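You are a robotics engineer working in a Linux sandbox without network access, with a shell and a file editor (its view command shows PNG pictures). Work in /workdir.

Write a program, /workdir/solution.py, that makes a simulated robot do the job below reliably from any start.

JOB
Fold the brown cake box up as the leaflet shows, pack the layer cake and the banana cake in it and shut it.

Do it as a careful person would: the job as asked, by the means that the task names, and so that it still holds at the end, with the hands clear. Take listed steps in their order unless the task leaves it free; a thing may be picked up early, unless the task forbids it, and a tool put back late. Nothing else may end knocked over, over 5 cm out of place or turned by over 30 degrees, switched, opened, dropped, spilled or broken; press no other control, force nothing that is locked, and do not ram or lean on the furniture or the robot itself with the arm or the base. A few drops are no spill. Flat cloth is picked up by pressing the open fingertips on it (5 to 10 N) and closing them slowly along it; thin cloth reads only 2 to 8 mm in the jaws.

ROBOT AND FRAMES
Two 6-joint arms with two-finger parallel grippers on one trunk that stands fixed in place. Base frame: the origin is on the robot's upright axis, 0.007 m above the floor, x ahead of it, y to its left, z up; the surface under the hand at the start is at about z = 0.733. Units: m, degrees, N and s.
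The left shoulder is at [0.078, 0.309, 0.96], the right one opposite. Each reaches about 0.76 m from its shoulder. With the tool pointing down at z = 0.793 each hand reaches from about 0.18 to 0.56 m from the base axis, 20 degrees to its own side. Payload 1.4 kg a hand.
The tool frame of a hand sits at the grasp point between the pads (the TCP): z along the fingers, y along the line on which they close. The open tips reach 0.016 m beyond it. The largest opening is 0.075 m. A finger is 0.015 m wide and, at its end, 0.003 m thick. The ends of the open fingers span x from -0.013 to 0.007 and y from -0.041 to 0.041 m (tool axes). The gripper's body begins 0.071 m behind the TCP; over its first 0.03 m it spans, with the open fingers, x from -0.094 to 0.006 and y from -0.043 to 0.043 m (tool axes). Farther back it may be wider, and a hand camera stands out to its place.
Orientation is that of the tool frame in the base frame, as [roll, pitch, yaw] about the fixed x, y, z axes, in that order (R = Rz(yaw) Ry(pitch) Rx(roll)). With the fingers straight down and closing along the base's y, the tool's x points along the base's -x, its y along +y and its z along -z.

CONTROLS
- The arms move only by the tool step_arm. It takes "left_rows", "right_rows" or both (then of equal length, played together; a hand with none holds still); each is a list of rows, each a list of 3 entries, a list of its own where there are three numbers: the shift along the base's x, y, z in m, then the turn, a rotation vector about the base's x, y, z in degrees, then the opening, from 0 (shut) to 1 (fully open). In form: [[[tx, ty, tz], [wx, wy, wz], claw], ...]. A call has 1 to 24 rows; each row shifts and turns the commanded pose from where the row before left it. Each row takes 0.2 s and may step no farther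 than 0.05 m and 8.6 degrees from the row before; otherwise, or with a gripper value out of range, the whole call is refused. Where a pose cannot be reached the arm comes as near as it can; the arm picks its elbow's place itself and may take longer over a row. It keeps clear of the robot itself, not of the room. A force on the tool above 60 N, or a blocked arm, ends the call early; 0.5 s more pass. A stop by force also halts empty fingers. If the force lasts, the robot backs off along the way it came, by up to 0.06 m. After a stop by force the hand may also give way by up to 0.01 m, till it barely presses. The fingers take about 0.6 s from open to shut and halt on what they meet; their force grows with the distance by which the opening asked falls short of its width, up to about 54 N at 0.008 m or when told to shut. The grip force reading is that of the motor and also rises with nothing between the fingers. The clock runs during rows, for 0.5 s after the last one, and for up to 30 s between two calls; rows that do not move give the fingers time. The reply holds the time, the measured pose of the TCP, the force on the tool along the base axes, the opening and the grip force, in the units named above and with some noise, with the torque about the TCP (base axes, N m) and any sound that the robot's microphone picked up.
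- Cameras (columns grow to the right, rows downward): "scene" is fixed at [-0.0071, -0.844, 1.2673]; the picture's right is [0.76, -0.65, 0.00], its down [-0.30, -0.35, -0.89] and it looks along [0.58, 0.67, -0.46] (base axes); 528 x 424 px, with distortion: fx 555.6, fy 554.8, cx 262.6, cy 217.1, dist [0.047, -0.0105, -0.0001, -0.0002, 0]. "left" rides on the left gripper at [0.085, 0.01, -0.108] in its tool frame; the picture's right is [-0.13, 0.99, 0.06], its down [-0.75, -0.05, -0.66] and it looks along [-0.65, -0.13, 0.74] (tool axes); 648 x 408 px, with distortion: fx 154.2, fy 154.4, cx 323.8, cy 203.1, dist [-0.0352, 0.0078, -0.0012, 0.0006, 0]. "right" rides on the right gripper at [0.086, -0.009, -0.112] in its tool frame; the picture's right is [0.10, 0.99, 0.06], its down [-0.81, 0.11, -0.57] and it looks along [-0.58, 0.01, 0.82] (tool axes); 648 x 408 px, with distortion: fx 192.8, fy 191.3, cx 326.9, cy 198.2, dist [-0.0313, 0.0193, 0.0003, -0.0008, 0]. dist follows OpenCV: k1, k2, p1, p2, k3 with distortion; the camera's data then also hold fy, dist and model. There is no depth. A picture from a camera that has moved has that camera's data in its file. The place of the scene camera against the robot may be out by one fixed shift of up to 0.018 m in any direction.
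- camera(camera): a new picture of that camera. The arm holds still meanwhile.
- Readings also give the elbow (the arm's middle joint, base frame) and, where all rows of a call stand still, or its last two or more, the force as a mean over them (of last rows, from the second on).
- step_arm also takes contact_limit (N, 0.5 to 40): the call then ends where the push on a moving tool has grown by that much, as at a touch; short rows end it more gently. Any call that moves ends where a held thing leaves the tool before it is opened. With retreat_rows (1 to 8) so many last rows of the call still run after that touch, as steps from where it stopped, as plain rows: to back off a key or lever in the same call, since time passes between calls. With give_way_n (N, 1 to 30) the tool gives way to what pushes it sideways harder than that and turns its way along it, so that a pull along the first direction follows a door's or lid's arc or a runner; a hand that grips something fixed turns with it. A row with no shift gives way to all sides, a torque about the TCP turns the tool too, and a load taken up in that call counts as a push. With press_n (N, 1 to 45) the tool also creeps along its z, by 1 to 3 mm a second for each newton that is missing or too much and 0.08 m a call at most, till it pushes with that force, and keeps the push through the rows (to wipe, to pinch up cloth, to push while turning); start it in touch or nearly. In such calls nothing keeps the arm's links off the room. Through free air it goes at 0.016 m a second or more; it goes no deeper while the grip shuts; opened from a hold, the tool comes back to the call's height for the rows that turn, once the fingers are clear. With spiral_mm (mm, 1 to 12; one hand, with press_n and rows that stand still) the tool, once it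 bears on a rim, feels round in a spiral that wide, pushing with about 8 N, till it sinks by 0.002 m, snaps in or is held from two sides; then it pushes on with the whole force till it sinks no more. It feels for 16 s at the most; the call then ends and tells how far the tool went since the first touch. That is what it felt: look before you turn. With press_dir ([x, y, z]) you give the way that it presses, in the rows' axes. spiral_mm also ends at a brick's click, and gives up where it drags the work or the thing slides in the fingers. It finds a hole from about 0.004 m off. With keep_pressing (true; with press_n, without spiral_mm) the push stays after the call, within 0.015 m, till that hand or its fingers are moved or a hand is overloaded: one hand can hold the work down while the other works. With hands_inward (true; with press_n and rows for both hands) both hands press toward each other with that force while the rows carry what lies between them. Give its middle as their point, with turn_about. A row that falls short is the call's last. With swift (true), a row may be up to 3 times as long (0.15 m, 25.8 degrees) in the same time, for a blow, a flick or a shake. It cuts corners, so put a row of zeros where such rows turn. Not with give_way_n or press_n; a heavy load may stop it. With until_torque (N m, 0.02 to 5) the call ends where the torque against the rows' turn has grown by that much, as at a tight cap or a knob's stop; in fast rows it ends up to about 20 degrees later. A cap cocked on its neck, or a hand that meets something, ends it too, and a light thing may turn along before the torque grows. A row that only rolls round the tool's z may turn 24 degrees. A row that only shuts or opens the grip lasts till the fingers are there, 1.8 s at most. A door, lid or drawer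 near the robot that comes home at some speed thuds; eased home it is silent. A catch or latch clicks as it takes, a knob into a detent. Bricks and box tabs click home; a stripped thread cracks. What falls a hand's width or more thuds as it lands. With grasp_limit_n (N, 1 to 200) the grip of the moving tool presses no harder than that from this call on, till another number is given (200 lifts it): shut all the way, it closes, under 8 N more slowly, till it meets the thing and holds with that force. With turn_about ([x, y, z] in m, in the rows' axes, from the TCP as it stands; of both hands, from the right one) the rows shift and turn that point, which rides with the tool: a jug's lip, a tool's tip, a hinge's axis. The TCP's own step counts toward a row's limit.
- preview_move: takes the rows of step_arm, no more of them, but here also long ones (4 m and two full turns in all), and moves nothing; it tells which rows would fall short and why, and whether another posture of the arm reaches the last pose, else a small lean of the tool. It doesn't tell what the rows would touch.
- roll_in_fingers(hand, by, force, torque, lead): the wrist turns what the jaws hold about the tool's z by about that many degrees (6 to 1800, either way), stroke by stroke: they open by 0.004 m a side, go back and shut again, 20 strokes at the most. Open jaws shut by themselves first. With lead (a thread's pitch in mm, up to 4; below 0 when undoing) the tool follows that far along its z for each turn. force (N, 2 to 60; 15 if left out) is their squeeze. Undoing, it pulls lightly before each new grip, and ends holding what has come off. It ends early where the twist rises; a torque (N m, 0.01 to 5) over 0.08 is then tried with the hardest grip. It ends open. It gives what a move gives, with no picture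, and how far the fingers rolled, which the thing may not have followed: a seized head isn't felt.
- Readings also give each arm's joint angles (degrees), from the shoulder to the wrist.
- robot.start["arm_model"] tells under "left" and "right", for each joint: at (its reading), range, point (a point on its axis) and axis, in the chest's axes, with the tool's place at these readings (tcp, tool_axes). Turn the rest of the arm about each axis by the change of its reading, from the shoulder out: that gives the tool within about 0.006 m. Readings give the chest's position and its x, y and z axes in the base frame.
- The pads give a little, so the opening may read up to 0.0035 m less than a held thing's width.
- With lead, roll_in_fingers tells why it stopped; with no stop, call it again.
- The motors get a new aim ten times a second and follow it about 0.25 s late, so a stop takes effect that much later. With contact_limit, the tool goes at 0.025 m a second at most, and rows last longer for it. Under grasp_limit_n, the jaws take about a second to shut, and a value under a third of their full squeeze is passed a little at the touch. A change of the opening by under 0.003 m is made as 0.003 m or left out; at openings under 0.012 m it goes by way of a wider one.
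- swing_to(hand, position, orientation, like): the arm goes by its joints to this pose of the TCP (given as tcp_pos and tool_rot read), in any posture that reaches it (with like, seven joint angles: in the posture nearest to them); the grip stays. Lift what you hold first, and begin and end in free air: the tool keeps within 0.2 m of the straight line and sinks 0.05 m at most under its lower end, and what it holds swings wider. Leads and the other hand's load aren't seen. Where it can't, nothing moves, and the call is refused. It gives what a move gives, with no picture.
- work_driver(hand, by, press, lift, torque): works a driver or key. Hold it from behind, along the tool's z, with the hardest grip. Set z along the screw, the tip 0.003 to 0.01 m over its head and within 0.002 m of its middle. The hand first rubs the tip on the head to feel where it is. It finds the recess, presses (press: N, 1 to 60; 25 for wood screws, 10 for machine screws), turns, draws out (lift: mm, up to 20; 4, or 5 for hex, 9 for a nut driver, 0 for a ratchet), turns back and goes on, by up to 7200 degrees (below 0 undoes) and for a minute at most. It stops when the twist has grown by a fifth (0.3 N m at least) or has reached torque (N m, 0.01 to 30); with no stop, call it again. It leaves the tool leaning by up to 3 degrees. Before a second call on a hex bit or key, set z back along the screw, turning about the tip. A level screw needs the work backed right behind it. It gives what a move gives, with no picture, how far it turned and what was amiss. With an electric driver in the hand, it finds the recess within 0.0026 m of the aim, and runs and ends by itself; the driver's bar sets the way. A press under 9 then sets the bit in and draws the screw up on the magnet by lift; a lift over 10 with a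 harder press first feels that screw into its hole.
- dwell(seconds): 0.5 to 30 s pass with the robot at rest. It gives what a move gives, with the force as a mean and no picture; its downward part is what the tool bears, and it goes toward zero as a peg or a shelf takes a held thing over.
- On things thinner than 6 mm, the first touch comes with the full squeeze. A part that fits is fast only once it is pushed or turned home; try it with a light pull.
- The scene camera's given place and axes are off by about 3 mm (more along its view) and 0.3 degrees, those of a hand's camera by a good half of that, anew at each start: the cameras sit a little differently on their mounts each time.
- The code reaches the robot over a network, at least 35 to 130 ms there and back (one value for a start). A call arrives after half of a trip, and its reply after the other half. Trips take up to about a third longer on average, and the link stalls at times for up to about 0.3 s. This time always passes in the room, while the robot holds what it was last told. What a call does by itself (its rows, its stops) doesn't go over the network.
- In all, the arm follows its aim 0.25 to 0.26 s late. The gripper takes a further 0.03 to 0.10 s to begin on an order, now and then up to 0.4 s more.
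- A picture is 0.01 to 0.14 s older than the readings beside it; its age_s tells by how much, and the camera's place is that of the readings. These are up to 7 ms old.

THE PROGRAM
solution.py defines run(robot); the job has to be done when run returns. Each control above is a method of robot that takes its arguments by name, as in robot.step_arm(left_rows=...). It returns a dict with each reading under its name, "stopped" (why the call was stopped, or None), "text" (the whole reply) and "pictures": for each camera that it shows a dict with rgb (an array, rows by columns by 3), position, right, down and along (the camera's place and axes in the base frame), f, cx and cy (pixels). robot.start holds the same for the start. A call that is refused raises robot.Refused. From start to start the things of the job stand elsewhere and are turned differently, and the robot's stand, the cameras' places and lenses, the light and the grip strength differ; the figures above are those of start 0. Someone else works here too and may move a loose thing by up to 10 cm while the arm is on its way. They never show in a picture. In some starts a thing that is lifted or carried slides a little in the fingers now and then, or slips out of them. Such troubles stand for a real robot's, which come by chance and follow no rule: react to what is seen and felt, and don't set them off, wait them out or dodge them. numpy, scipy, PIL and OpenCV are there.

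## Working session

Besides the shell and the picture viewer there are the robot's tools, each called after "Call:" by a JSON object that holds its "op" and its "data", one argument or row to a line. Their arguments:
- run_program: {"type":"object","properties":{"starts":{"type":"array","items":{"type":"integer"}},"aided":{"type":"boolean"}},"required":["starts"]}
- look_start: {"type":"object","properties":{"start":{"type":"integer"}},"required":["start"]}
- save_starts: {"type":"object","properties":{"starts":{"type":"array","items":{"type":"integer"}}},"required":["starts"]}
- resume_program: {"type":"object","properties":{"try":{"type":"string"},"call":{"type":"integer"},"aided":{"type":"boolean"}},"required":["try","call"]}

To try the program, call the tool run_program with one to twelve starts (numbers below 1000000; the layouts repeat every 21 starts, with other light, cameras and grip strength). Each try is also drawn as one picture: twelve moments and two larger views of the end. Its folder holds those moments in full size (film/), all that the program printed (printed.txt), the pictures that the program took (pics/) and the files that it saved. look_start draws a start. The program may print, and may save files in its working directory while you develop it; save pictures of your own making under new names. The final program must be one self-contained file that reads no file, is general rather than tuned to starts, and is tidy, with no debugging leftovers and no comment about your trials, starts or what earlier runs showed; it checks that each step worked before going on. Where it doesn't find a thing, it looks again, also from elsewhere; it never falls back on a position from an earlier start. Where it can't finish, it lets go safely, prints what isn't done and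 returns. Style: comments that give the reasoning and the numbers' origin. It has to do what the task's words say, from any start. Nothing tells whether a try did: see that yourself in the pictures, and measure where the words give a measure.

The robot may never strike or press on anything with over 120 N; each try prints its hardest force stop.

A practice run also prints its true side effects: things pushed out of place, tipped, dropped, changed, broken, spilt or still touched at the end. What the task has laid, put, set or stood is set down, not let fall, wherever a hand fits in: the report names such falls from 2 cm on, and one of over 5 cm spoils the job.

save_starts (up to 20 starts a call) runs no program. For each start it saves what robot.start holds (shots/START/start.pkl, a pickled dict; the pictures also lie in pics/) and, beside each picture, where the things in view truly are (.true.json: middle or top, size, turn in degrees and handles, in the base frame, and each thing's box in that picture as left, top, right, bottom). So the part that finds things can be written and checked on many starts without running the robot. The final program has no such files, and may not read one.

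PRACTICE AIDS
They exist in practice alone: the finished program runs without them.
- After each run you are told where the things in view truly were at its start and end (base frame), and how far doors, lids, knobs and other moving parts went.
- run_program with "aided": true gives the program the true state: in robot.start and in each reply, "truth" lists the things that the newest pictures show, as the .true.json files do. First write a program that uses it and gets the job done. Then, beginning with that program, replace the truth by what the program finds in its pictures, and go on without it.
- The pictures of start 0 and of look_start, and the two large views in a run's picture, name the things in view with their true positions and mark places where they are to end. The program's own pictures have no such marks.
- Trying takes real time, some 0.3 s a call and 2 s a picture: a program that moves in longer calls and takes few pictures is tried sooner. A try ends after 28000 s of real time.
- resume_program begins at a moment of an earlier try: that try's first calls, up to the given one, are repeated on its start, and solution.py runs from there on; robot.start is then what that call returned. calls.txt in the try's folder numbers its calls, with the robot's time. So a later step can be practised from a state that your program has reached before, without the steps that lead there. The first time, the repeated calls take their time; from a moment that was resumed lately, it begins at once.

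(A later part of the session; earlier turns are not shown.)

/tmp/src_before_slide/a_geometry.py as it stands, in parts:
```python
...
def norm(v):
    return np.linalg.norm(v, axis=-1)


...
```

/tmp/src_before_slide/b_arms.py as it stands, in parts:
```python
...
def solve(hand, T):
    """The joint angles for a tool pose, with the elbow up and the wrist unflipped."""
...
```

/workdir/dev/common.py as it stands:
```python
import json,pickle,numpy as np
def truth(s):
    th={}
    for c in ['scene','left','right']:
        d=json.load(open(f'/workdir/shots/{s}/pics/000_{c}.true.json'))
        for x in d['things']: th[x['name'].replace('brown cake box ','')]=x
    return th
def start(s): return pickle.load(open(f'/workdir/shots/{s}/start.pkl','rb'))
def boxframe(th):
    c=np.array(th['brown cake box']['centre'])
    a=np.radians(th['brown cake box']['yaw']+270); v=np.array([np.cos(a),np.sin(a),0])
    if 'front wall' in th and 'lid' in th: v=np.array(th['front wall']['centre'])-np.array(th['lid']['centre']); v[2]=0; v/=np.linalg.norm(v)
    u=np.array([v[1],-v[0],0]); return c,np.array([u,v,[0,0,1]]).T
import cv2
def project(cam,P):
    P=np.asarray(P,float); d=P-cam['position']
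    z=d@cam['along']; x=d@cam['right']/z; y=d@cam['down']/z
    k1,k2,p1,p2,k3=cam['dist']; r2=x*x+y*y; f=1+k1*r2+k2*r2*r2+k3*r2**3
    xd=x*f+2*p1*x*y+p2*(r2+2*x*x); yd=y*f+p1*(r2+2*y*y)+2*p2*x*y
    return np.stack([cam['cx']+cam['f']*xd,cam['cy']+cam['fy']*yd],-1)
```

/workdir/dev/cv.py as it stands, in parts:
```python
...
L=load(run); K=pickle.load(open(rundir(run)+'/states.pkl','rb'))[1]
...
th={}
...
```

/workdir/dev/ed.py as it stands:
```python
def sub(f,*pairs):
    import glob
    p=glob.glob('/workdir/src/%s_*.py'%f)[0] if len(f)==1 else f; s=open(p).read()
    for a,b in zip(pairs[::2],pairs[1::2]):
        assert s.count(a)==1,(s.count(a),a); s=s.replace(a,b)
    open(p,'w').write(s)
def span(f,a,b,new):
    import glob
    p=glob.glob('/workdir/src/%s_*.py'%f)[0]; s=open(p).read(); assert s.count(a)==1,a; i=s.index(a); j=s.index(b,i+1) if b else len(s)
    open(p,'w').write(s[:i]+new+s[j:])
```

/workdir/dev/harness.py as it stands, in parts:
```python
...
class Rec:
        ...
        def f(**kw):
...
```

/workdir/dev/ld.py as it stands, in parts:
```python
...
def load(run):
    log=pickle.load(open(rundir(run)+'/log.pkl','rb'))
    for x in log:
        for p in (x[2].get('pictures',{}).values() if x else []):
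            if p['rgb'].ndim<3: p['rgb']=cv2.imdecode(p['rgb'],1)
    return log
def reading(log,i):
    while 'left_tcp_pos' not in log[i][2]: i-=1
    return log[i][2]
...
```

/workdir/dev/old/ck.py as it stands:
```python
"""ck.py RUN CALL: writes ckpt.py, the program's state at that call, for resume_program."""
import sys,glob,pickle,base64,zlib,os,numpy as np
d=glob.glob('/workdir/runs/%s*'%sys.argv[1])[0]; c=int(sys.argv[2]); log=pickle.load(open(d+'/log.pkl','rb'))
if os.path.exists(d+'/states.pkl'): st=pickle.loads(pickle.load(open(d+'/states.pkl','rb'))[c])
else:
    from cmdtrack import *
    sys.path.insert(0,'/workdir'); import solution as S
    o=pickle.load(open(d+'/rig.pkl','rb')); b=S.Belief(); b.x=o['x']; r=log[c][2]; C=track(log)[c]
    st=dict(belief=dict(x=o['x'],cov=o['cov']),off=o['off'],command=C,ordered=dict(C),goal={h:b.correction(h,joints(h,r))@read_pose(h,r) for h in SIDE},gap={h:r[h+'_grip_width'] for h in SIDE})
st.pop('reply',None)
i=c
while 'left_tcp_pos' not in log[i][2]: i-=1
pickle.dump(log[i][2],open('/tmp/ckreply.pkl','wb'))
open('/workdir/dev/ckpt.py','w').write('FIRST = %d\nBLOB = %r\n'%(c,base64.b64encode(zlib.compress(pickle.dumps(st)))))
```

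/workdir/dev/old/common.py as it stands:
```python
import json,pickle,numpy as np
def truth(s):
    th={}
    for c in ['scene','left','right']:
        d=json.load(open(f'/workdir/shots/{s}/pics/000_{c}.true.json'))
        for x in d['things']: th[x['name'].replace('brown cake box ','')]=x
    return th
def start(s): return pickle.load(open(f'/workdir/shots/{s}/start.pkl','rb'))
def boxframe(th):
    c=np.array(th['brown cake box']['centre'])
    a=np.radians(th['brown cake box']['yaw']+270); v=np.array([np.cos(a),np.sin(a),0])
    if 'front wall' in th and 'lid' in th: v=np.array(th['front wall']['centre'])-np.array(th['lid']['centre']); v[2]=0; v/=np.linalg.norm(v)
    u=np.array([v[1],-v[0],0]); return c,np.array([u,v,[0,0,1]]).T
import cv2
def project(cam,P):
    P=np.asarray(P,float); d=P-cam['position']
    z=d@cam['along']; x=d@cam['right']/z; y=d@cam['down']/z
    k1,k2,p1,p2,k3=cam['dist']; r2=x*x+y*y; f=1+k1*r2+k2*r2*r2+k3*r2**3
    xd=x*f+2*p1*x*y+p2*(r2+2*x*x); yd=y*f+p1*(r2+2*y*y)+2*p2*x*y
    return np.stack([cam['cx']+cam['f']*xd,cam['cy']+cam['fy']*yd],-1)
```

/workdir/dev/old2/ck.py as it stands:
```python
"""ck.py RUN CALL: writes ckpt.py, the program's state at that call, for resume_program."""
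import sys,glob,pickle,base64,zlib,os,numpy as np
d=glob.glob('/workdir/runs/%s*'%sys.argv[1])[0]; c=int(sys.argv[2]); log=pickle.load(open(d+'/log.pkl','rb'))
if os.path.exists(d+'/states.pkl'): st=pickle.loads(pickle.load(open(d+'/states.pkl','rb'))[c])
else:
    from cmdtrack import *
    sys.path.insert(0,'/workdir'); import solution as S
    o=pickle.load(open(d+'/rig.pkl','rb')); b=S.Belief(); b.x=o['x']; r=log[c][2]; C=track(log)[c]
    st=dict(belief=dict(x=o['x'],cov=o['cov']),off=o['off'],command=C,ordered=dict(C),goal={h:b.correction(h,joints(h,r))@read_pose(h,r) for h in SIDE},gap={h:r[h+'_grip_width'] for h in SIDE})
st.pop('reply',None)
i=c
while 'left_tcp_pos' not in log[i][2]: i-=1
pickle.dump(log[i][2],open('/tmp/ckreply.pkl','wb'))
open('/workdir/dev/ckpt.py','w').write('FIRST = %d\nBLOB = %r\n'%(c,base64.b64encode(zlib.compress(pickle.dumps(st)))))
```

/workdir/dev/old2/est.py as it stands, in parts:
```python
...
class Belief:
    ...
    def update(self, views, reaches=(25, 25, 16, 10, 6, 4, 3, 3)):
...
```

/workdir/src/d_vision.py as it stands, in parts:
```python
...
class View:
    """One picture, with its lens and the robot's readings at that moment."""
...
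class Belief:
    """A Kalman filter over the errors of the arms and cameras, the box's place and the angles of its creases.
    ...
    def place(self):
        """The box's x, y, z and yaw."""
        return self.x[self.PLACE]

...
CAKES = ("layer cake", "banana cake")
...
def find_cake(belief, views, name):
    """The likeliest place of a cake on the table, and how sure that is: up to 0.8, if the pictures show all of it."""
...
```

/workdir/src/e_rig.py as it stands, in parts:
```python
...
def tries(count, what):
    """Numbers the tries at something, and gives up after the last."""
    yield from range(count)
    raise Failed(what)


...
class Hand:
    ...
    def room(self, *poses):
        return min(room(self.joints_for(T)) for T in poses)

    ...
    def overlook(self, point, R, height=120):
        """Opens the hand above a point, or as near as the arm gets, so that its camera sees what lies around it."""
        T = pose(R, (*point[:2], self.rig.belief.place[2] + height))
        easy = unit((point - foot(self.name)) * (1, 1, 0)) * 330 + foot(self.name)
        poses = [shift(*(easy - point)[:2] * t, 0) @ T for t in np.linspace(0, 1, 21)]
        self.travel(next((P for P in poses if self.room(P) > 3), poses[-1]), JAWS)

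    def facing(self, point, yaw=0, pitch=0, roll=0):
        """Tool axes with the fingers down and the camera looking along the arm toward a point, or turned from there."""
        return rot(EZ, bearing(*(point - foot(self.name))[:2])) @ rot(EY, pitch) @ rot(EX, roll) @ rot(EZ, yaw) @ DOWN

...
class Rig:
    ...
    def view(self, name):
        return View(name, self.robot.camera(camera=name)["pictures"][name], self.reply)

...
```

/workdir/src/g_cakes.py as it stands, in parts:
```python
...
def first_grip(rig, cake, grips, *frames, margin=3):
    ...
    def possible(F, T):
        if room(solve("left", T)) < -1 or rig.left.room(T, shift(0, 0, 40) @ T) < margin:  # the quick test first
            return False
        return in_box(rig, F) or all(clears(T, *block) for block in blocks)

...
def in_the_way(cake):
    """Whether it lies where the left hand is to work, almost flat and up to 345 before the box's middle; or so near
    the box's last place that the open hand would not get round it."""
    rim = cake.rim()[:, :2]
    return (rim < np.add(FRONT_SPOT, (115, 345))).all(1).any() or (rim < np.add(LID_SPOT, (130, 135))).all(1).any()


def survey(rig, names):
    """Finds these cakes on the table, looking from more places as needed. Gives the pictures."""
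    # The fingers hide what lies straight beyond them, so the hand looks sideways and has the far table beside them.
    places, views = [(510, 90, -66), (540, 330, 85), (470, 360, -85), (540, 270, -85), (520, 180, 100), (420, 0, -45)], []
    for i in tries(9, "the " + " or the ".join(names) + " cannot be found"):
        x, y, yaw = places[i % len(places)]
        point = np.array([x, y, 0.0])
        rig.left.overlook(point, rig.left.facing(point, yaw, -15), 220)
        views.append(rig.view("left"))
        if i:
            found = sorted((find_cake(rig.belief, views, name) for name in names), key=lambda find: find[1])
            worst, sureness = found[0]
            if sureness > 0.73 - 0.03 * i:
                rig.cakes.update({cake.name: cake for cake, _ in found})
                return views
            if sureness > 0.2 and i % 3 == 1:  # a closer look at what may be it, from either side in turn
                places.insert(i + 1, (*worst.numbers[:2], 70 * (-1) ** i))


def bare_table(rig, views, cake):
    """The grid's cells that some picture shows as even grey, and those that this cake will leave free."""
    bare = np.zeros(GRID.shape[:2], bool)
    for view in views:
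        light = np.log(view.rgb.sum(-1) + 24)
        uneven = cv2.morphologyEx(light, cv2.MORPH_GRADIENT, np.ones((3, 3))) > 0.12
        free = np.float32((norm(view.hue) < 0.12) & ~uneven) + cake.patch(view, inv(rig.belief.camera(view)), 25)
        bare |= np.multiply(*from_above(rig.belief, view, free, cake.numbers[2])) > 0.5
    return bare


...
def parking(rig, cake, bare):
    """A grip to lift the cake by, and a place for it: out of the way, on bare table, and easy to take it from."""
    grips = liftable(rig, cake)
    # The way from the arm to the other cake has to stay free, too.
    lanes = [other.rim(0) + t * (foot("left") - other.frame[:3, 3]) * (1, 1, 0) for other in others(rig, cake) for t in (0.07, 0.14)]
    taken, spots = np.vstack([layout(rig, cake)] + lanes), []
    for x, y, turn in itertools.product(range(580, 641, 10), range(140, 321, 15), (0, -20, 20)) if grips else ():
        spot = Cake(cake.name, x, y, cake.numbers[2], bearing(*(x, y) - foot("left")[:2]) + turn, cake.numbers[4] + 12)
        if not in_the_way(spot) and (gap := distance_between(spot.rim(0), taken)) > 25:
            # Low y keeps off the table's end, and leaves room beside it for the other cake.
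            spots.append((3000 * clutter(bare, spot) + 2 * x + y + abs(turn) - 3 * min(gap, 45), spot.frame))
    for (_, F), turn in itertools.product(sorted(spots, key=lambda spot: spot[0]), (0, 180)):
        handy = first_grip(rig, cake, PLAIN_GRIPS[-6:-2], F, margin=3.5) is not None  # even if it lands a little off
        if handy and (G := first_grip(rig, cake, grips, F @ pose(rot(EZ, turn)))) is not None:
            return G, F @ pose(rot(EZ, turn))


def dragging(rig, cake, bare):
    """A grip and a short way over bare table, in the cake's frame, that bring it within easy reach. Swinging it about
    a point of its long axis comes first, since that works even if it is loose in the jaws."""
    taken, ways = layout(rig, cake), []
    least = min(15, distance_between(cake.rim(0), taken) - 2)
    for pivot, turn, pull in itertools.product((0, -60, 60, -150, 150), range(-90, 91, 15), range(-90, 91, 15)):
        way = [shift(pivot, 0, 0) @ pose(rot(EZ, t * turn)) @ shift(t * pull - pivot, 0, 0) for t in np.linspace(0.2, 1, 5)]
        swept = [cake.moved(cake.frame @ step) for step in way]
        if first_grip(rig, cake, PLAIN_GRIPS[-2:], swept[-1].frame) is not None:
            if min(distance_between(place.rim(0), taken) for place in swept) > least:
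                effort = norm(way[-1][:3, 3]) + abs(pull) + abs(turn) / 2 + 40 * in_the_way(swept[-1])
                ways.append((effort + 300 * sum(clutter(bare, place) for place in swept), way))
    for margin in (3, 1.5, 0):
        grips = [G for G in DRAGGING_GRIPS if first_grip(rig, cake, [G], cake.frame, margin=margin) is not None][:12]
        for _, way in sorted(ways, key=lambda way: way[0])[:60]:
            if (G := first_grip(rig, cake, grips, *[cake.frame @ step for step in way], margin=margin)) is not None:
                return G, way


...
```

```bash
cd /workdir/dev; sed -n '1,/^class Belief/p' ../src/d_vision.py; sed -n '/^CELL/,/^def find_blank/p' ../src/d_vision.py; cat cv.py
```

```text
# ---------------------------------------------------------------- seeing the box

# Colours are log(red/green) and log(blue/green), counted from the grey table's, which takes out light and colour cast.
BROWN = np.array([0.14, -0.20])
# How far across the model's outline each round of a fit looks (px). An uncalibrated hand is off by up to 25 px.
NARROW, WIDE = (8, 6, 4, 3, 3), (25, 25, 16, 10, 6, 4, 3, 3)
# A picture's own slack in degrees a joint: small for the camera that the work goes by, larger for those that only help.
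STEADY, LOOSE = 0.15, 0.4
TABLE_Z = 737.0  # about the task's figure; the fit finds the true height
FITS = 0.62  # the share of the outline that a fit must find; a wrong fit can match about half


def sample(image, px):
    px = px.astype(np.float32)
    return cv2.remap(image, px[..., 0], px[..., 1], cv2.INTER_LINEAR, borderMode=cv2.BORDER_REPLICATE)


def grow(mask, pixels):
    return cv2.dilate(mask, np.ones((2 * pixels + 1,) * 2, np.uint8))


def likeness(hue, colour):
    """0 to 1: whether a hue lies in the colour's direction from grey, and at least half as far. Shade deepens it."""
    along = hue @ colour / (colour @ colour)
    across = hue @ (colour[1], -colour[0]) / (colour @ colour)
    return (np.clip(0.5 + (along - 0.55) / 0.3, 0, 1) / (1 + (across / (0.2 + 0.3 * np.abs(along))) ** 6)).astype(np.float32)


class View:
    """One picture, with its lens and the robot's readings at that moment."""

    def __init__(self, name, picture, reply):
        self.name, self.lens, self.reply = name, picture, reply
        self.q = {hand: read_joints(hand, reply) for hand in SIDE}
        U, _, V = np.linalg.svd(np.column_stack([picture["right"], picture["down"], picture["along"]]))
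        self.read = pose(U @ V, 1000 * np.array(picture["position"]))
        self.rgb = cv2.GaussianBlur(np.asarray(picture["rgb"], np.float32), (0, 0), 0.7)
        self.shape = self.rgb.shape[:2]
        self.hue = np.log((self.rgb[..., [0, 2]] + 8) / (self.rgb[..., [1]] + 8))
        self.slack = np.zeros(6)
        self.clear = self.card = self.votes = None

    def project(self, P):
        """Pixels of points in the camera's frame."""
        lens = self.lens
        z = np.maximum(P[..., 2], 2.0)
        x, y = P[..., 0] / z, P[..., 1] / z
        k1, k2, p1, p2, k3 = lens.get("dist", np.zeros(5))
        # The lens's polynomial holds only as far out as the picture's corners.
        r2 = np.minimum(x * x + y * y, 1.2 * (lens["cx"] ** 2 + lens["cy"] ** 2) / lens["f"] ** 2)
        g = 1 + r2 * (k1 + r2 * (k2 + r2 * k3)) + 2 * np.clip(p1 * y + p2 * x, -0.01, 0.01)
        return np.stack([lens["cx"] + lens["f"] * (x * g + p2 * r2), lens["cy"] + lens.get("fy", lens["f"]) * (y * g + p1 * r2)], -1)

    def shows(self, P):
        """Which points in the camera's frame are in the picture and not behind the robot."""
        return (norm(P[..., :2]) < 2.3 * (P[..., 2] - 10)) & (sample(self.clear, np.atleast_3d(self.project(P).T).T) > 0.99).reshape(P.shape[:-1])

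    def paint(self, outlines, scale=1.0, convex=False):
        """The mask that these outlines, in the camera's frame, cover."""
        mask = np.zeros([int(n * scale) for n in self.shape], np.uint8)
        px = np.int32(16 * ((self.project(np.vstack(outlines)) + 0.5) * scale - 0.5))
        for part in np.split(px, np.cumsum([len(outline) for outline in outlines])[:-1]):
            if len(part) > 2:
                cv2.fillPoly(mask, [cv2.convexHull(part) if convex else part], 1, shift=4)
        return mask

    def balance(self, region, percent=60):
        """Counts hues from the table's, taken as the least brown part of a region."""
        clipped = self.rgb[..., 0] > 248
        hue = self.hue[(region > 0) & (self.clear > 0) & ~clipped]
        if len(hue) > 50:
            warmth = hue[:, 0] - hue[:, 1]
            self.hue = self.hue - np.median(hue[warmth <= np.percentile(warmth, percent)], 0)
        # Where red is overexposed, blue alone has to tell brown from grey.
        self.hue[clipped, 0] = np.maximum(self.hue[clipped, 0], self.hue[clipped, 1] * BROWN[0] / BROWN[1])

    def beyond_table(self, camera):
        """The pixels that look at the room behind the table. The lens's distortion does not matter here."""
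        rows, columns = np.indices(self.shape)
        rays = np.dstack([columns - self.lens["cx"], rows - self.lens["cy"], 0 * rows + self.lens["f"]]) @ camera[:3, :3].T
        hits = camera[:3, 3] + rays * (TABLE_Z - camera[2, 3]) / np.minimum(rays[..., 2:], -1e-3)
        return (np.abs(hits[..., :2] - (400, -180)) > (380, 580)).any(-1)

    def mark_card(self, region, camera):
        """Marks the card, learning its shade in this picture from the brown pixels of a region."""
        hue = self.hue[(region > 0) & (self.clear > 0)]
        hue = hue[likeness(hue, 0.7 * BROWN) > 0.5]
        shade = np.median(hue, 0) if len(hue) > 200 else BROWN
        self.card = likeness(self.hue, shade * min(1, 0.27 / norm(shade)))
        # Light from the card makes deep shadows brown. They cannot be told from its underside, so both are left out.
        light = self.rgb.sum(-1)
        gloom = np.uint8((self.card > 0.5) & (light < 0.4 * np.average(light, weights=self.card * region + 1e-9)))
        self.clear *= 1 - grow(cv2.morphologyEx(gloom, cv2.MORPH_OPEN, np.ones((2, 2))), 1)
        votes = np.minimum(2 * self.card - 1, ~self.beyond_table(camera))  # the room has brown things of its own
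        self.votes = cv2.resize(votes * self.clear, (self.shape[1] // 2, self.shape[0] // 2), interpolation=cv2.INTER_AREA)


class Belief:
CELL = 5
GRID = np.mgrid[100:850:CELL, -750:650:CELL, 0:1][..., 0].transpose(1, 2, 0).astype(float)
TABLE_MIDDLE = finer(corners((380, 680), (-550, 330), [TABLE_Z])[[0, 1, 3, 2]])


def from_above(belief, view, image, z):
    """An image of the view laid onto the grid at height z, and where the view sees the grid."""
    P = apply(inv(belief.camera(view)), GRID + z * EZ)
    return sample(image, view.project(P)), view.shows(P)


def slide(votes, outlines, ring, allowed):
    """Slides and turns a flat shape over a map of votes. Gives the four best places, 60 or more apart, as (x, y, yaw)."""
    half, matches = int(max(norm(outline).max() for outline in outlines) / CELL) + ring + 1, []
    yaws = range(-180, 180, 4)
    for yaw in yaws:
        stencil = np.zeros((2 * half + 1,) * 2, np.uint8)
        for outline in outlines:
            cv2.fillPoly(stencil, [np.int32(16 * ((outline @ rot(EZ, yaw).T)[:, 1::-1] / CELL + half))], 1, shift=4)
        kernel = np.float32(2.0 * stencil - grow(stencil, ring)) / stencil.sum()
        matches.append(cv2.filter2D(np.float32(votes), -1, kernel, borderType=cv2.BORDER_CONSTANT))
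    for _ in range(4):
        turn, i, j = np.unravel_index(np.where(allowed, matches, -np.inf).argmax(), np.shape(matches))
        allowed = allowed & (norm(GRID - GRID[i, j]) > 60)
        yield *GRID[i, j, :2], yaws[turn]


def find_blank(views):
"""cv.py RUN name call...: survey pictures with the cake's votes and fit"""
from ld import *
run=sys.argv[1]; name=[n for n in CAKES if n[0]==sys.argv[2][0]][0]; calls=list(map(int,sys.argv[3:]))
L=load(run); K=pickle.load(open(rundir(run)+'/states.pkl','rb'))[1]
b=Belief(*K[min(k for k in K if k>=calls[-1])]); vs=[]
th={}
for x in L[:calls[-1]+1]:
    if x: th.update({t['name']:t for t in x[2].get('truth',[])})
for i in calls:
    n=list(L[i][2]['pictures'])[0]; vs.append(View(n,L[i][2]['pictures'][n],reading(L,i)))
c=find_cake(b,vs,name,-1); c,q=fit_cake(b,vs,c)
shown=np.any([v.shows(apply(inv(b.camera(v)),c.rim())) for v in vs],0)
print(c.numbers,q,shown.mean(),th.get(name,{}).get('centre'),th.get(name,{}).get('yaw'))
ims=[]
for v in vs:
    im=np.clip(v.rgb[...,::-1]*(0.55+0.45*v.clear[...,None]),0,255).astype(np.uint8).copy(); T=inv(b.camera(v))
    vo=cake_votes(name,v); cs=cv2.findContours(np.uint8(vo>0),cv2.RETR_LIST,cv2.CHAIN_APPROX_NONE)[0]; cv2.drawContours(im,cs,-1,(255,0,255),1)
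    cv2.polylines(im,[np.int32(16*v.project(apply(T,c.rim())))],True,(255,120,0),1,cv2.LINE_AA,4)
    p=c.patch(v,T)*v.clear>0; print(p.sum(), np.round(100*np.median(v.hue[p],0)) if p.any() else '', np.median(v.rgb[p],0) if p.any() else '')
    ims.append(im[::-1,::-1] if v.name!='scene' else im)
sheet(ims)
```

```bash
cd /workdir/dev; sed -i 's/^c=find_cake(b,vs,name,-1); c,q=fit_cake(b,vs,c)/c,q=find_cake(b,vs,name)/' cv.py; cat > t_sv.py <<'E'
"""t_sv.py RUN...: replays every survey: sureness and error (x,y,yaw) after each picture"""
from ld import *
for d in [d for r in sys.argv[1:] for d in sorted(glob.glob('/workdir/runs/%s*'%r))]:
    run=d.split('/')[-1]; L=load(run); K=pickle.load(open(d+'/states.pkl','rb'))[1]; th={}; pics=[]; o=[]; last=None
    for i,x in enumerate(L):
        if not x: continue
        th.update({t['name']:t for t in x[2].get('truth',[])})
        if x[0]!='camera': continue
        r=reading(L,i)
        if x[1]['camera']!='left' or i<34 or r['left_tcp_pos'][2]<.945 or (i+1<len(L) and L[i+1][0]=='camera'): pics=[]; continue
        if i not in K: pics=[]
        pics.append(i)
        if i in K and len(pics)>1:
            b=Belief(*K[i]); vs=[View('left',L[j][2]['pictures']['left'],reading(L,j)) for j in pics]; s=[]
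            for n in CAKES:
                t=th[n]
                if norm(1000*np.array(t['centre'][:2])-b.place[:2])<70: continue
                c,q=find_cake(b,vs,n); e=np.r_[c.numbers[:2]-1000*np.array(t['centre'][:2]),(c.numbers[3]-t['yaw']+90)%180-90]
                if q<.76-.03*len(pics) or norm(e)>10: s.append('%s%.0f(%s)'%(n[0],100*q,','.join('%.0f'%v for v in e)))
            o.append('%d/%d:'%(i,len(pics))+''.join(s) if s else '.')
    print(run,*o,flush=True)
E
./py t_sv.py 082_start16 082_start21 082_start34 & ./py t_sv.py 082_start23 082_start26 082_start32; wait
```

```text
082_start23 39/2:l37(3,10,2)b23(0,4,2) . 81/2:b30(-2,-0,0) . 128/2:b28(33,334,-74) 130/3:b39(-266,70,-12) 132/4:b66(0,10,2)
082_start16 39/2:l47(-11,-15,4)b78(14,2,3) 42/3:l37(-16,-25,10)b80(14,2,0) 44/4:l37(-16,-25,10)b77(11,2,0) 46/5:l37(-16,-25,10)b79(12,3,-1) 48/6:l68(15,0,0)b79(12,3,-1) 103/2:l80(13,4,-1)b76(11,1,0) 159/2:l80(12,4,-0)b75(14,-0,4) 208/2:l80(14,4,-1)b70(14,1,4) 210/3:l80(14,2,-1)b80(12,1,2) 260/2:l80(14,4,1)b80(14,2,-1)
082_start26 39/2:b55(-3,6,2) . 88/2:b51(1,10,2) . . . 187/2:b55(-5,5,-2) .
082_start32 . .
082_start21 39/2:b66(0,4,0) . . . . . . . . . . 518/2:l66(3,1,-1) .
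082_start34 39/2:b66(-11,0,1) 42/3:b66(-11,0,0) . . . .
```

```bash
cd /workdir/dev; ./py cv.py 082_start16 l 37 39 42 48; cp /tmp/a.png /tmp/b.png; ./py cv.py 082_start23 b 126 128 130 132; python3 -c "
import cv2,numpy as np
cv2.imwrite('/tmp/a.png',np.vstack([cv2.imread('/tmp/b.png'),cv2.imread('/tmp/a.png')]))"
```

```text
[ 450.6   25.   748.  -148.    94.8] 0.6962353 1.0 [0.436, 0.025, 0.763] -148.0
1405 [-5. -6.] [217.4 210.4 186. ]
0  
2388 [-10. -11.] [198.3 198.7 165. ]
1936 [-30. -47.] [ 96.9 131.7  70.6]
[601.2 177.5 740.8 -12.   98.5] 0.657142857142857 0.8571428571428571 [0.601, 0.167, 0.757] 166.0
0  
0  
1 [-28. -13.] [99.5 79.7 71.1]
1735 [-22. -27.] [148.2 107.6  90.6]
```

View /tmp/a.png

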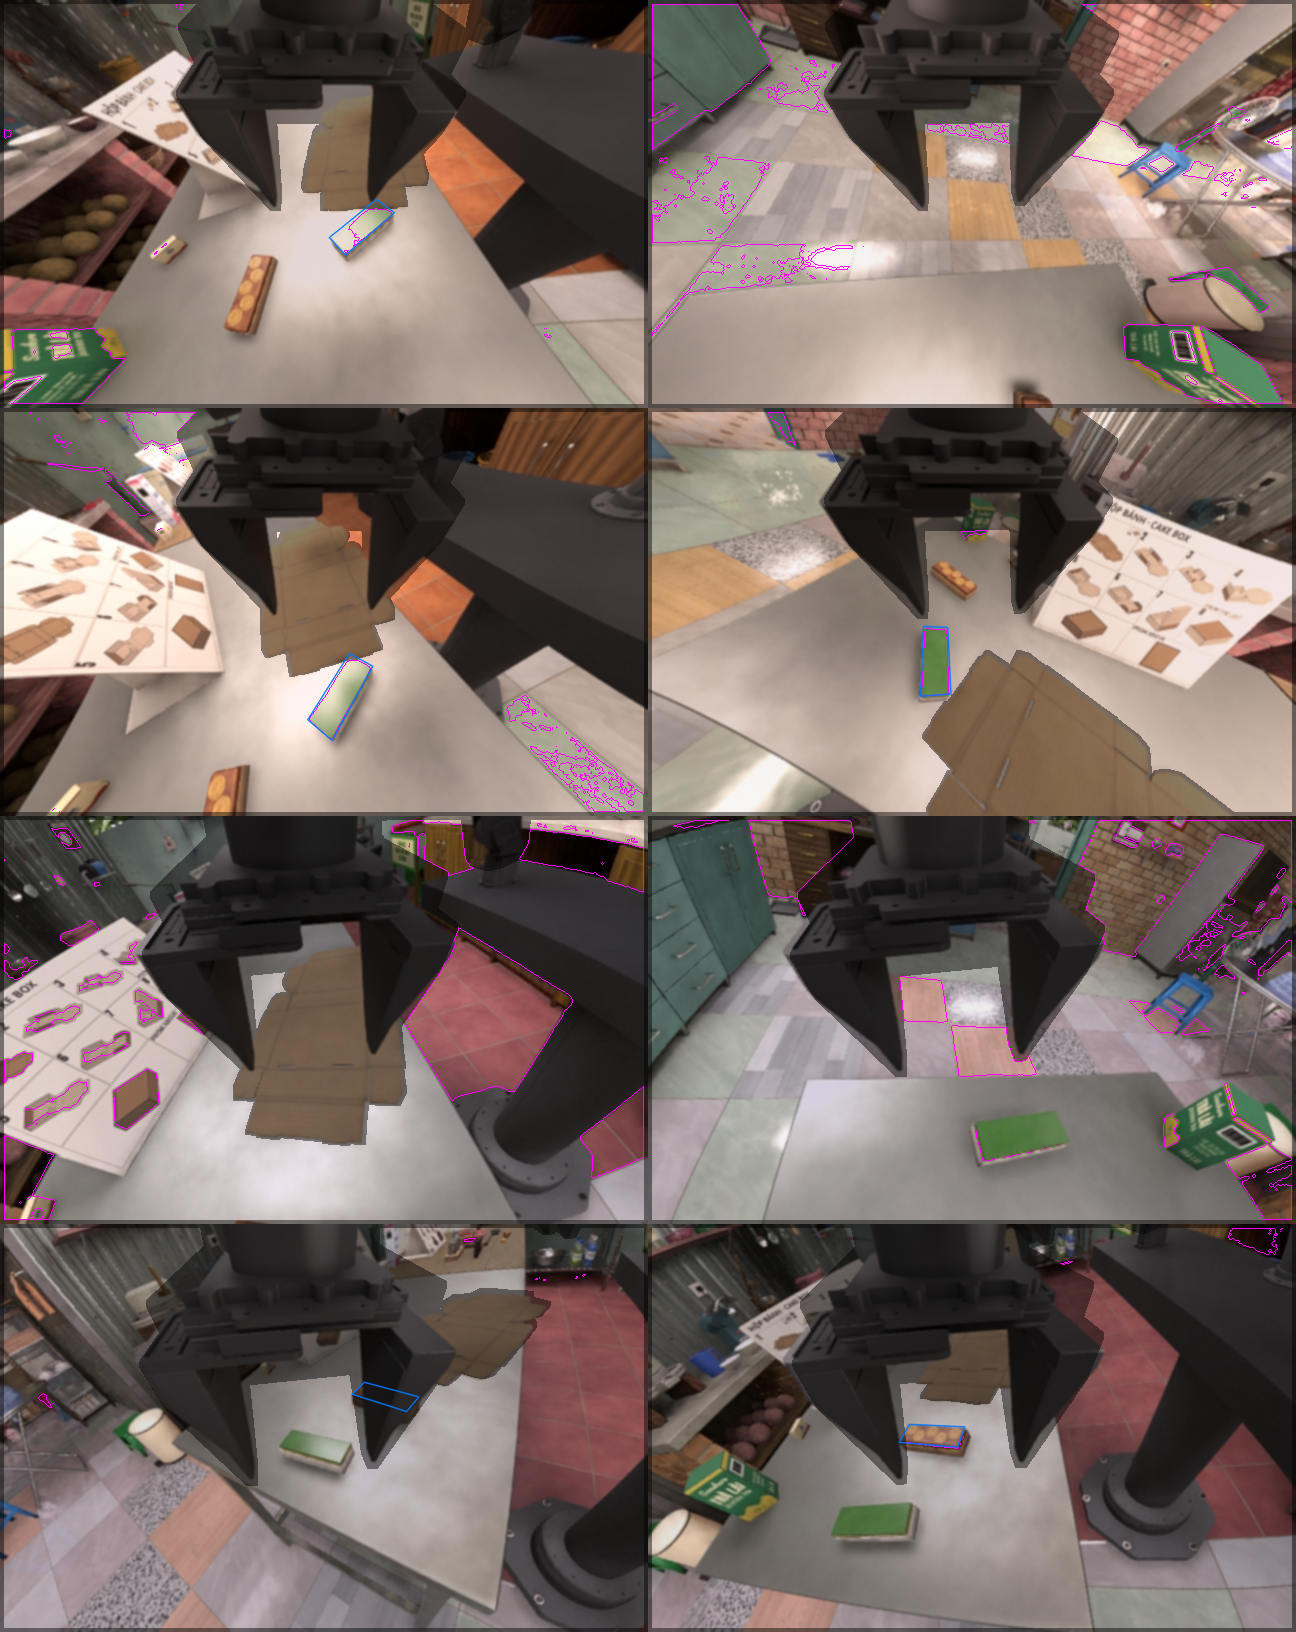

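```bash
cd /workdir/dev; cat > /tmp/e2.py <<'E'
import sys; sys.path.insert(0,'/workdir/dev')
from ed import *
span('g','    places, views = [(510','def bare_table','''    places = [(510, 90, -66), (540, 270, -85), (520, 200, 100), (420, 0, -45), (540, 330, 85), (470, 360, -85), (500, 40, 90)]
    missing, views = list(names), []
    for i in tries(12, "the " + " or the ".join(names) + " cannot be found"):
        x, y, yaw = places[i % len(places)]
        point = np.array([x, y, 0.0])
        rig.left.overlook(point, rig.left.facing(point, yaw, -15), 220)
        views.append(rig.view("left"))
        for name in missing[:] if i > 1 else ():
            cake, sureness = find_cake(rig.belief, views[-3:], name)  # older pictures may show it where it no longer is
            if sureness > 0.74 - 0.02 * i:
                rig.cakes[name] = cake
                missing.remove(name)
            elif sureness > 0.2 and i % 3 == 2:  # closer looks at what may be it, from both sides because of glare
                places[i + 1:i + 1] = [(*cake.numbers[:2], side) for side in (70, -70)]
        if not missing:
            return views


''')
sub('g','for margin in (3, 1.5, 0):','for margin in (3, 1.5, 0, -1.5, -3):  # at full stretch the hand falls short, but the open jaws make up for some of it',
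'room(solve("left", T)) < -1 or','room(solve("left", T)) < margin - 4 or',
'''        if not in_the_way(spot) and (gap''','''        if norm((spot.frame - cake.frame)[:2, 3]) > 20 and not in_the_way(spot) and (gap''')
E
python3 /tmp/e2.py; sed 's/LEFT //g' ../runs/077_start17/notes.txt | grep -n "ban" | cut -c1-420; ./py t_sv.py 077_start17
```

```text
1:[35] cal 98,98,100,100,97,40,98,94,99,98,100,96,96,100 off -9,4,0,0 box459,-213,735,20 lay483,110,748,0 ban686,274,748,0 #0 done
2:[166] <43 ban q80 12,0,0> grip 40.7/43.9 4.9N carry_cake: ban624,102,748,0 <107 lay q79 -5,-2,0> grip 40.9/42.9 4.9N carry_cake: lay598,227,748,0  #1 done
43:[810] <810 89,87 5,3,0> <810 ban q0 -10,-215,87> 
44:[822] <817 ban q87 7,-3,-3> UPSET( carry_cake@817) <822 92,94 4,2,0> <822 ban q0 -21,-154,87> ban634,40,748,0
45:[883] <826 no ban51> <829 no ban47> <836 ban q82 9,2,1> gripR 43.9/42.5 4.8N {867 heard: crack} UPSET( carry_cake@877) <883 91,94 5,2,0> <883 ban q0 22,-104,42> 
46:[969] <887 no ban47> <890 no ban47> <892 no ban51> <894 no ban50> <896 no ban55> <898 no ban54> <904 ban q82 4,0,0> UPSET( grip_gently@963) <969 89,95 5,1,0> <969 ban q0 2,-82,79> ban642,27,748,0
47:[1050] <973 no ban51> <976 no ban58> <978 no ban55> <980 no ban57> <982 no ban54> <987 ban q82 10,-1,-3> UPSET( grip_gently@1044) <1050 92,94 4,1,0> <1050 ban q0 -32,-131,-62> 
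48:[1126] <1054 no ban60> <1057 no ban58> <1059 no ban56> <1061 no ban53> <1063 no ban57> <1069 ban q66 7,3,0> UPSET( grip_gently@1120) <1126 97,96 5,2,0> <1126 ban q0 -61,65,-57> ban654,21,748,0
49:[1208] <1130 no ban44> <1133 no ban53> <1135 no ban56> <1137 no ban55> <1139 no ban56> <1144 ban q63 7,1,2> UPSET( grip_gently@1202) <1208 96,97 4,1,0> <1208 ban q0 -51,-128,73> ban664,13,748,0
50:[1293] <1212 no ban52> <1215 no ban50> <1217 no ban53> <1219 no ban54> <1221 no ban50> <1229 ban q79 11,0,-1> UPSET( grip_gently@1287) <1293 92,96 4,2,0> <1293 ban q0 -40,-123,78> 
51:[1368] <1297 no ban56> <1300 no ban56> <1302 no ban54> <1304 no ban54> <1306 no ban56> <1311 ban q65 15,0,0> UPSET( grip_gently@1362) <1368 90,96 5,1,0> <1368 ban q0 -10,-104,70> 
52:[1444] <1372 no ban60> <1375 no ban56> <1377 no ban55> <1379 no ban53> <1381 no ban55> <1383 no ban51> <1386 no ban51> <1391 ban q63 13,2,0> UPSET( grip_gently@1442) FAILED the banana cake does not get into the box ban663,8,748,0
077_start17 39/2:b80(-11,11,2) . . 377/2:l80(-7,9,-1) 742/2:l80(-6,9,-0)b69(-3,3,-1) . 826/2:b51(-14,15,-1) 829/3:b47(-14,15,-1) . 887/2:b47(-2,5,2) 890/3:b47(-8,8,-4) 892/4:b51(-7,10,-6) 894/5:b50(-9,5,-2) 896/6:b55(-9,5,2) 898/7:b54(-7,10,0) 901/8:b55(-10,6,3) 973/2:b51(-2,9,-1) 976/3:b58(-2,9,-2) 978/4:b55(-4,8,-1) 980/5:b57(-6,8,-4) 982/6:b54(-4,3,-1) . 1054/2:b60(-5,6,4) 1057/3:b58(-5,5,2) 1059/4:b56(-5,4,2) 1061/5:b53(-5,5,2) 1063/6:b57(-5,6,2) 1065/7:b58(-5,9,-2) 1130/2:b44(-4,4,1) 1133/3:b53(-5,7,-1) 1135/4:b56(-6,6,-1) 1137/5:b55(-6,6,-1) 1139/6:b56(-4,4,-1) 1141/7:b58(-6,9,2) 1212/2:b52(-4,2,0) 1215/3:b50(-6,3,-1) 1217/4:b53(-5,4,0) 1219/5:b54(-5,4,-3) 1221/6:b50(-6,2,1) . 1297/2:b56(-4,6,2) 1300/3:b56(-3,6,2) 1302/4:b54(-3,6,2) 1304/5:b54(-3,6,2) 1306/6:b56(-3,5,2) . 1372/2:b60(-4,6,0)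 1375/3:b56(-3,6,6) 1377/4:b55(-6,6,2) 1379/5:b53(-6,6,2) 1381/6:b55(-4,6,6) 1383/7:b51(-3,9,1) 1386/8:b51(-4,6,6) .
```

```bash
cd /workdir/dev; sed -i 's/sureness > 0.74 - 0.02 \* i/sureness > 0.76 - 0.03 * i/' ../src/g_cakes.py; sed 's/LEFT //g' ../runs/077_start6/notes.txt | cut -c1-700; cat ck.py; cat tr.py
```

```text
[35] cal 100,95,99,98,95,99,99,97,100,95,100,100,100,98 off -3,-2,1,0 box479,-88,739,51 lay589,227,754,0 ban517,452,754,0 #0 done
[96] <39 no ban44> <44 lay q90 0,-2,0> grip 44.6/44.3 5.0N UPSET( carry_cake@86) <93 no ban37> lay608,156,754,0 #1 done
[232] <99 98,99 1,1,0> stroke: ns=11 <112 94,97 2,-2,1 ns~14> stroke: ns=21 box488,-80,739,50 <123 99,95 1,-2,1 ns~26> (ns=16 box492,-73,739,50) bend:  <137 92,94 1,-2,0 ns~46 nfe~-5 nbe~-3> (ns=8 box518,-37,739,45) bend: ns=15 box479,-59,739,52 <150 98,87 2,1,0 ns~28 nfe~-6 nbe~-4> <153 94,87 2,0,0 ns~20> stroke: ns=23 <167 100,96 2,3,0 ns~26 nfe~-3 nbe~-3> (ns=18 box495,-44,739,50) bend:  <182 90,98 0,-1,0 ns~44 nbe~-4> <185 94,98 2,0,0 ns~21> stroke: ns=26 <198 98,97 1,3,1 nfe~-4 nbe~-4> (box512,-26,739,48) bend:  <211 100,91 1,0,0 ns~35 nfe~-3 nbe~3> <215 97,95 -3,1,0 ns~31> (ns=96 box469,-33,739,46) LIMIT(fold_up/bend J4 68) bend: ns=54 box517,-12,739,49 <232 100,90 0,2,0 nfe~-5> 
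[285] <245 97,89 1,1,1> <255 97,92 1,1,1> <265 97,93 1,2,0> <275 97,94 1,2,0> <285 98,94 1,2,0> FAILED the box does not slide into reach box434,-229,739,0 lay614,163,754,0
[295] END  cpu 15
"""ck.py LAST RUN:CALL ...: writes ckpt.py with the program's last saved states up to these calls."""
import sys,glob,pickle,base64,zlib
o={}
for a in sys.argv[2:]:
    run,c=a.split(':'); d=sorted(glob.glob('/workdir/runs/%s*'%run))[0]; S=pickle.load(open(d+'/states.pkl','rb'))[0]; c=max(k for k in S if k<=int(c)); print(d,c,'step',pickle.loads(S[c])['step'])
    o[pickle.load(open(d+'/log.pkl','rb'))[c][2]['time_s']]=c,base64.b64encode(zlib.compress(S[c]))
open('/workdir/dev/ckpt.py','w').write('LAST = %s\nBLOB = %r\n'%(sys.argv[1],o))
"""tr.py RUN hand a b key...: the fingertips in the box's frame (by the calibration and the true box), with forces"""
from ld import *
run,h,a,b=sys.argv[1:5]; L=load(run); S,K=pickle.load(open(rundir(run)+'/states.pkl','rb')); a,b=int(a),int(b)
c=min(k for k in S if k>=a) if max(S)>=a else max(S); st=pickle.loads(S[c]); B=Belief(st['x'],st['cov']); look=max([k for k in K if k<=c]+[min(S)])
th={}; ref=None
for i,x in enumerate(L[:b]):
    if not x: continue
    n,k,r=x; th.update({x['name'].replace('brown cake box ',''):x for x in r.get('truth',[])})
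    if i==min(look,a) and th: ref=tplace(th)
    if i<a or h+'_grip_width' not in r: continue
    d=tplace(th)-ref if th else np.zeros(4); q=read_joints(h,r); F=np.array(r[h+'_wrist_force']); T,pts,ax=chain(h,q)
    give=np.degrees(np.cross(ax,apply(T,TIP)-pts)@-F/STIFFNESS); box=lying(*(B.place+d*[1,1,0,1]))
    T=inv(box)@B.correction(h,q,slack=-FLEX*give)@read_pose(h,r); w=r[h+'_grip_width']*1e3; rows=k.get(h+'_rows'); f=lambda v:','.join('%d'%x for x in np.round(v))
    print(i,'%d g%.0f'%(len(rows),rows[-1][2]*75) if rows else n[:2],'w%.0f %.0fN'%(w,r[h+'_grip_force']),f(apply(T,fingertip(1,w))),f(apply(T,fingertip(-1,w))),'F',f(-F@box[:3,:3]),'|',*['%.1f'%th[TK[x]]['now'] for x in sys.argv[5:] if th],'d'+f(d) if abs(d).max()>1.5 else '','STOP' if r['stopped'] else '')
```

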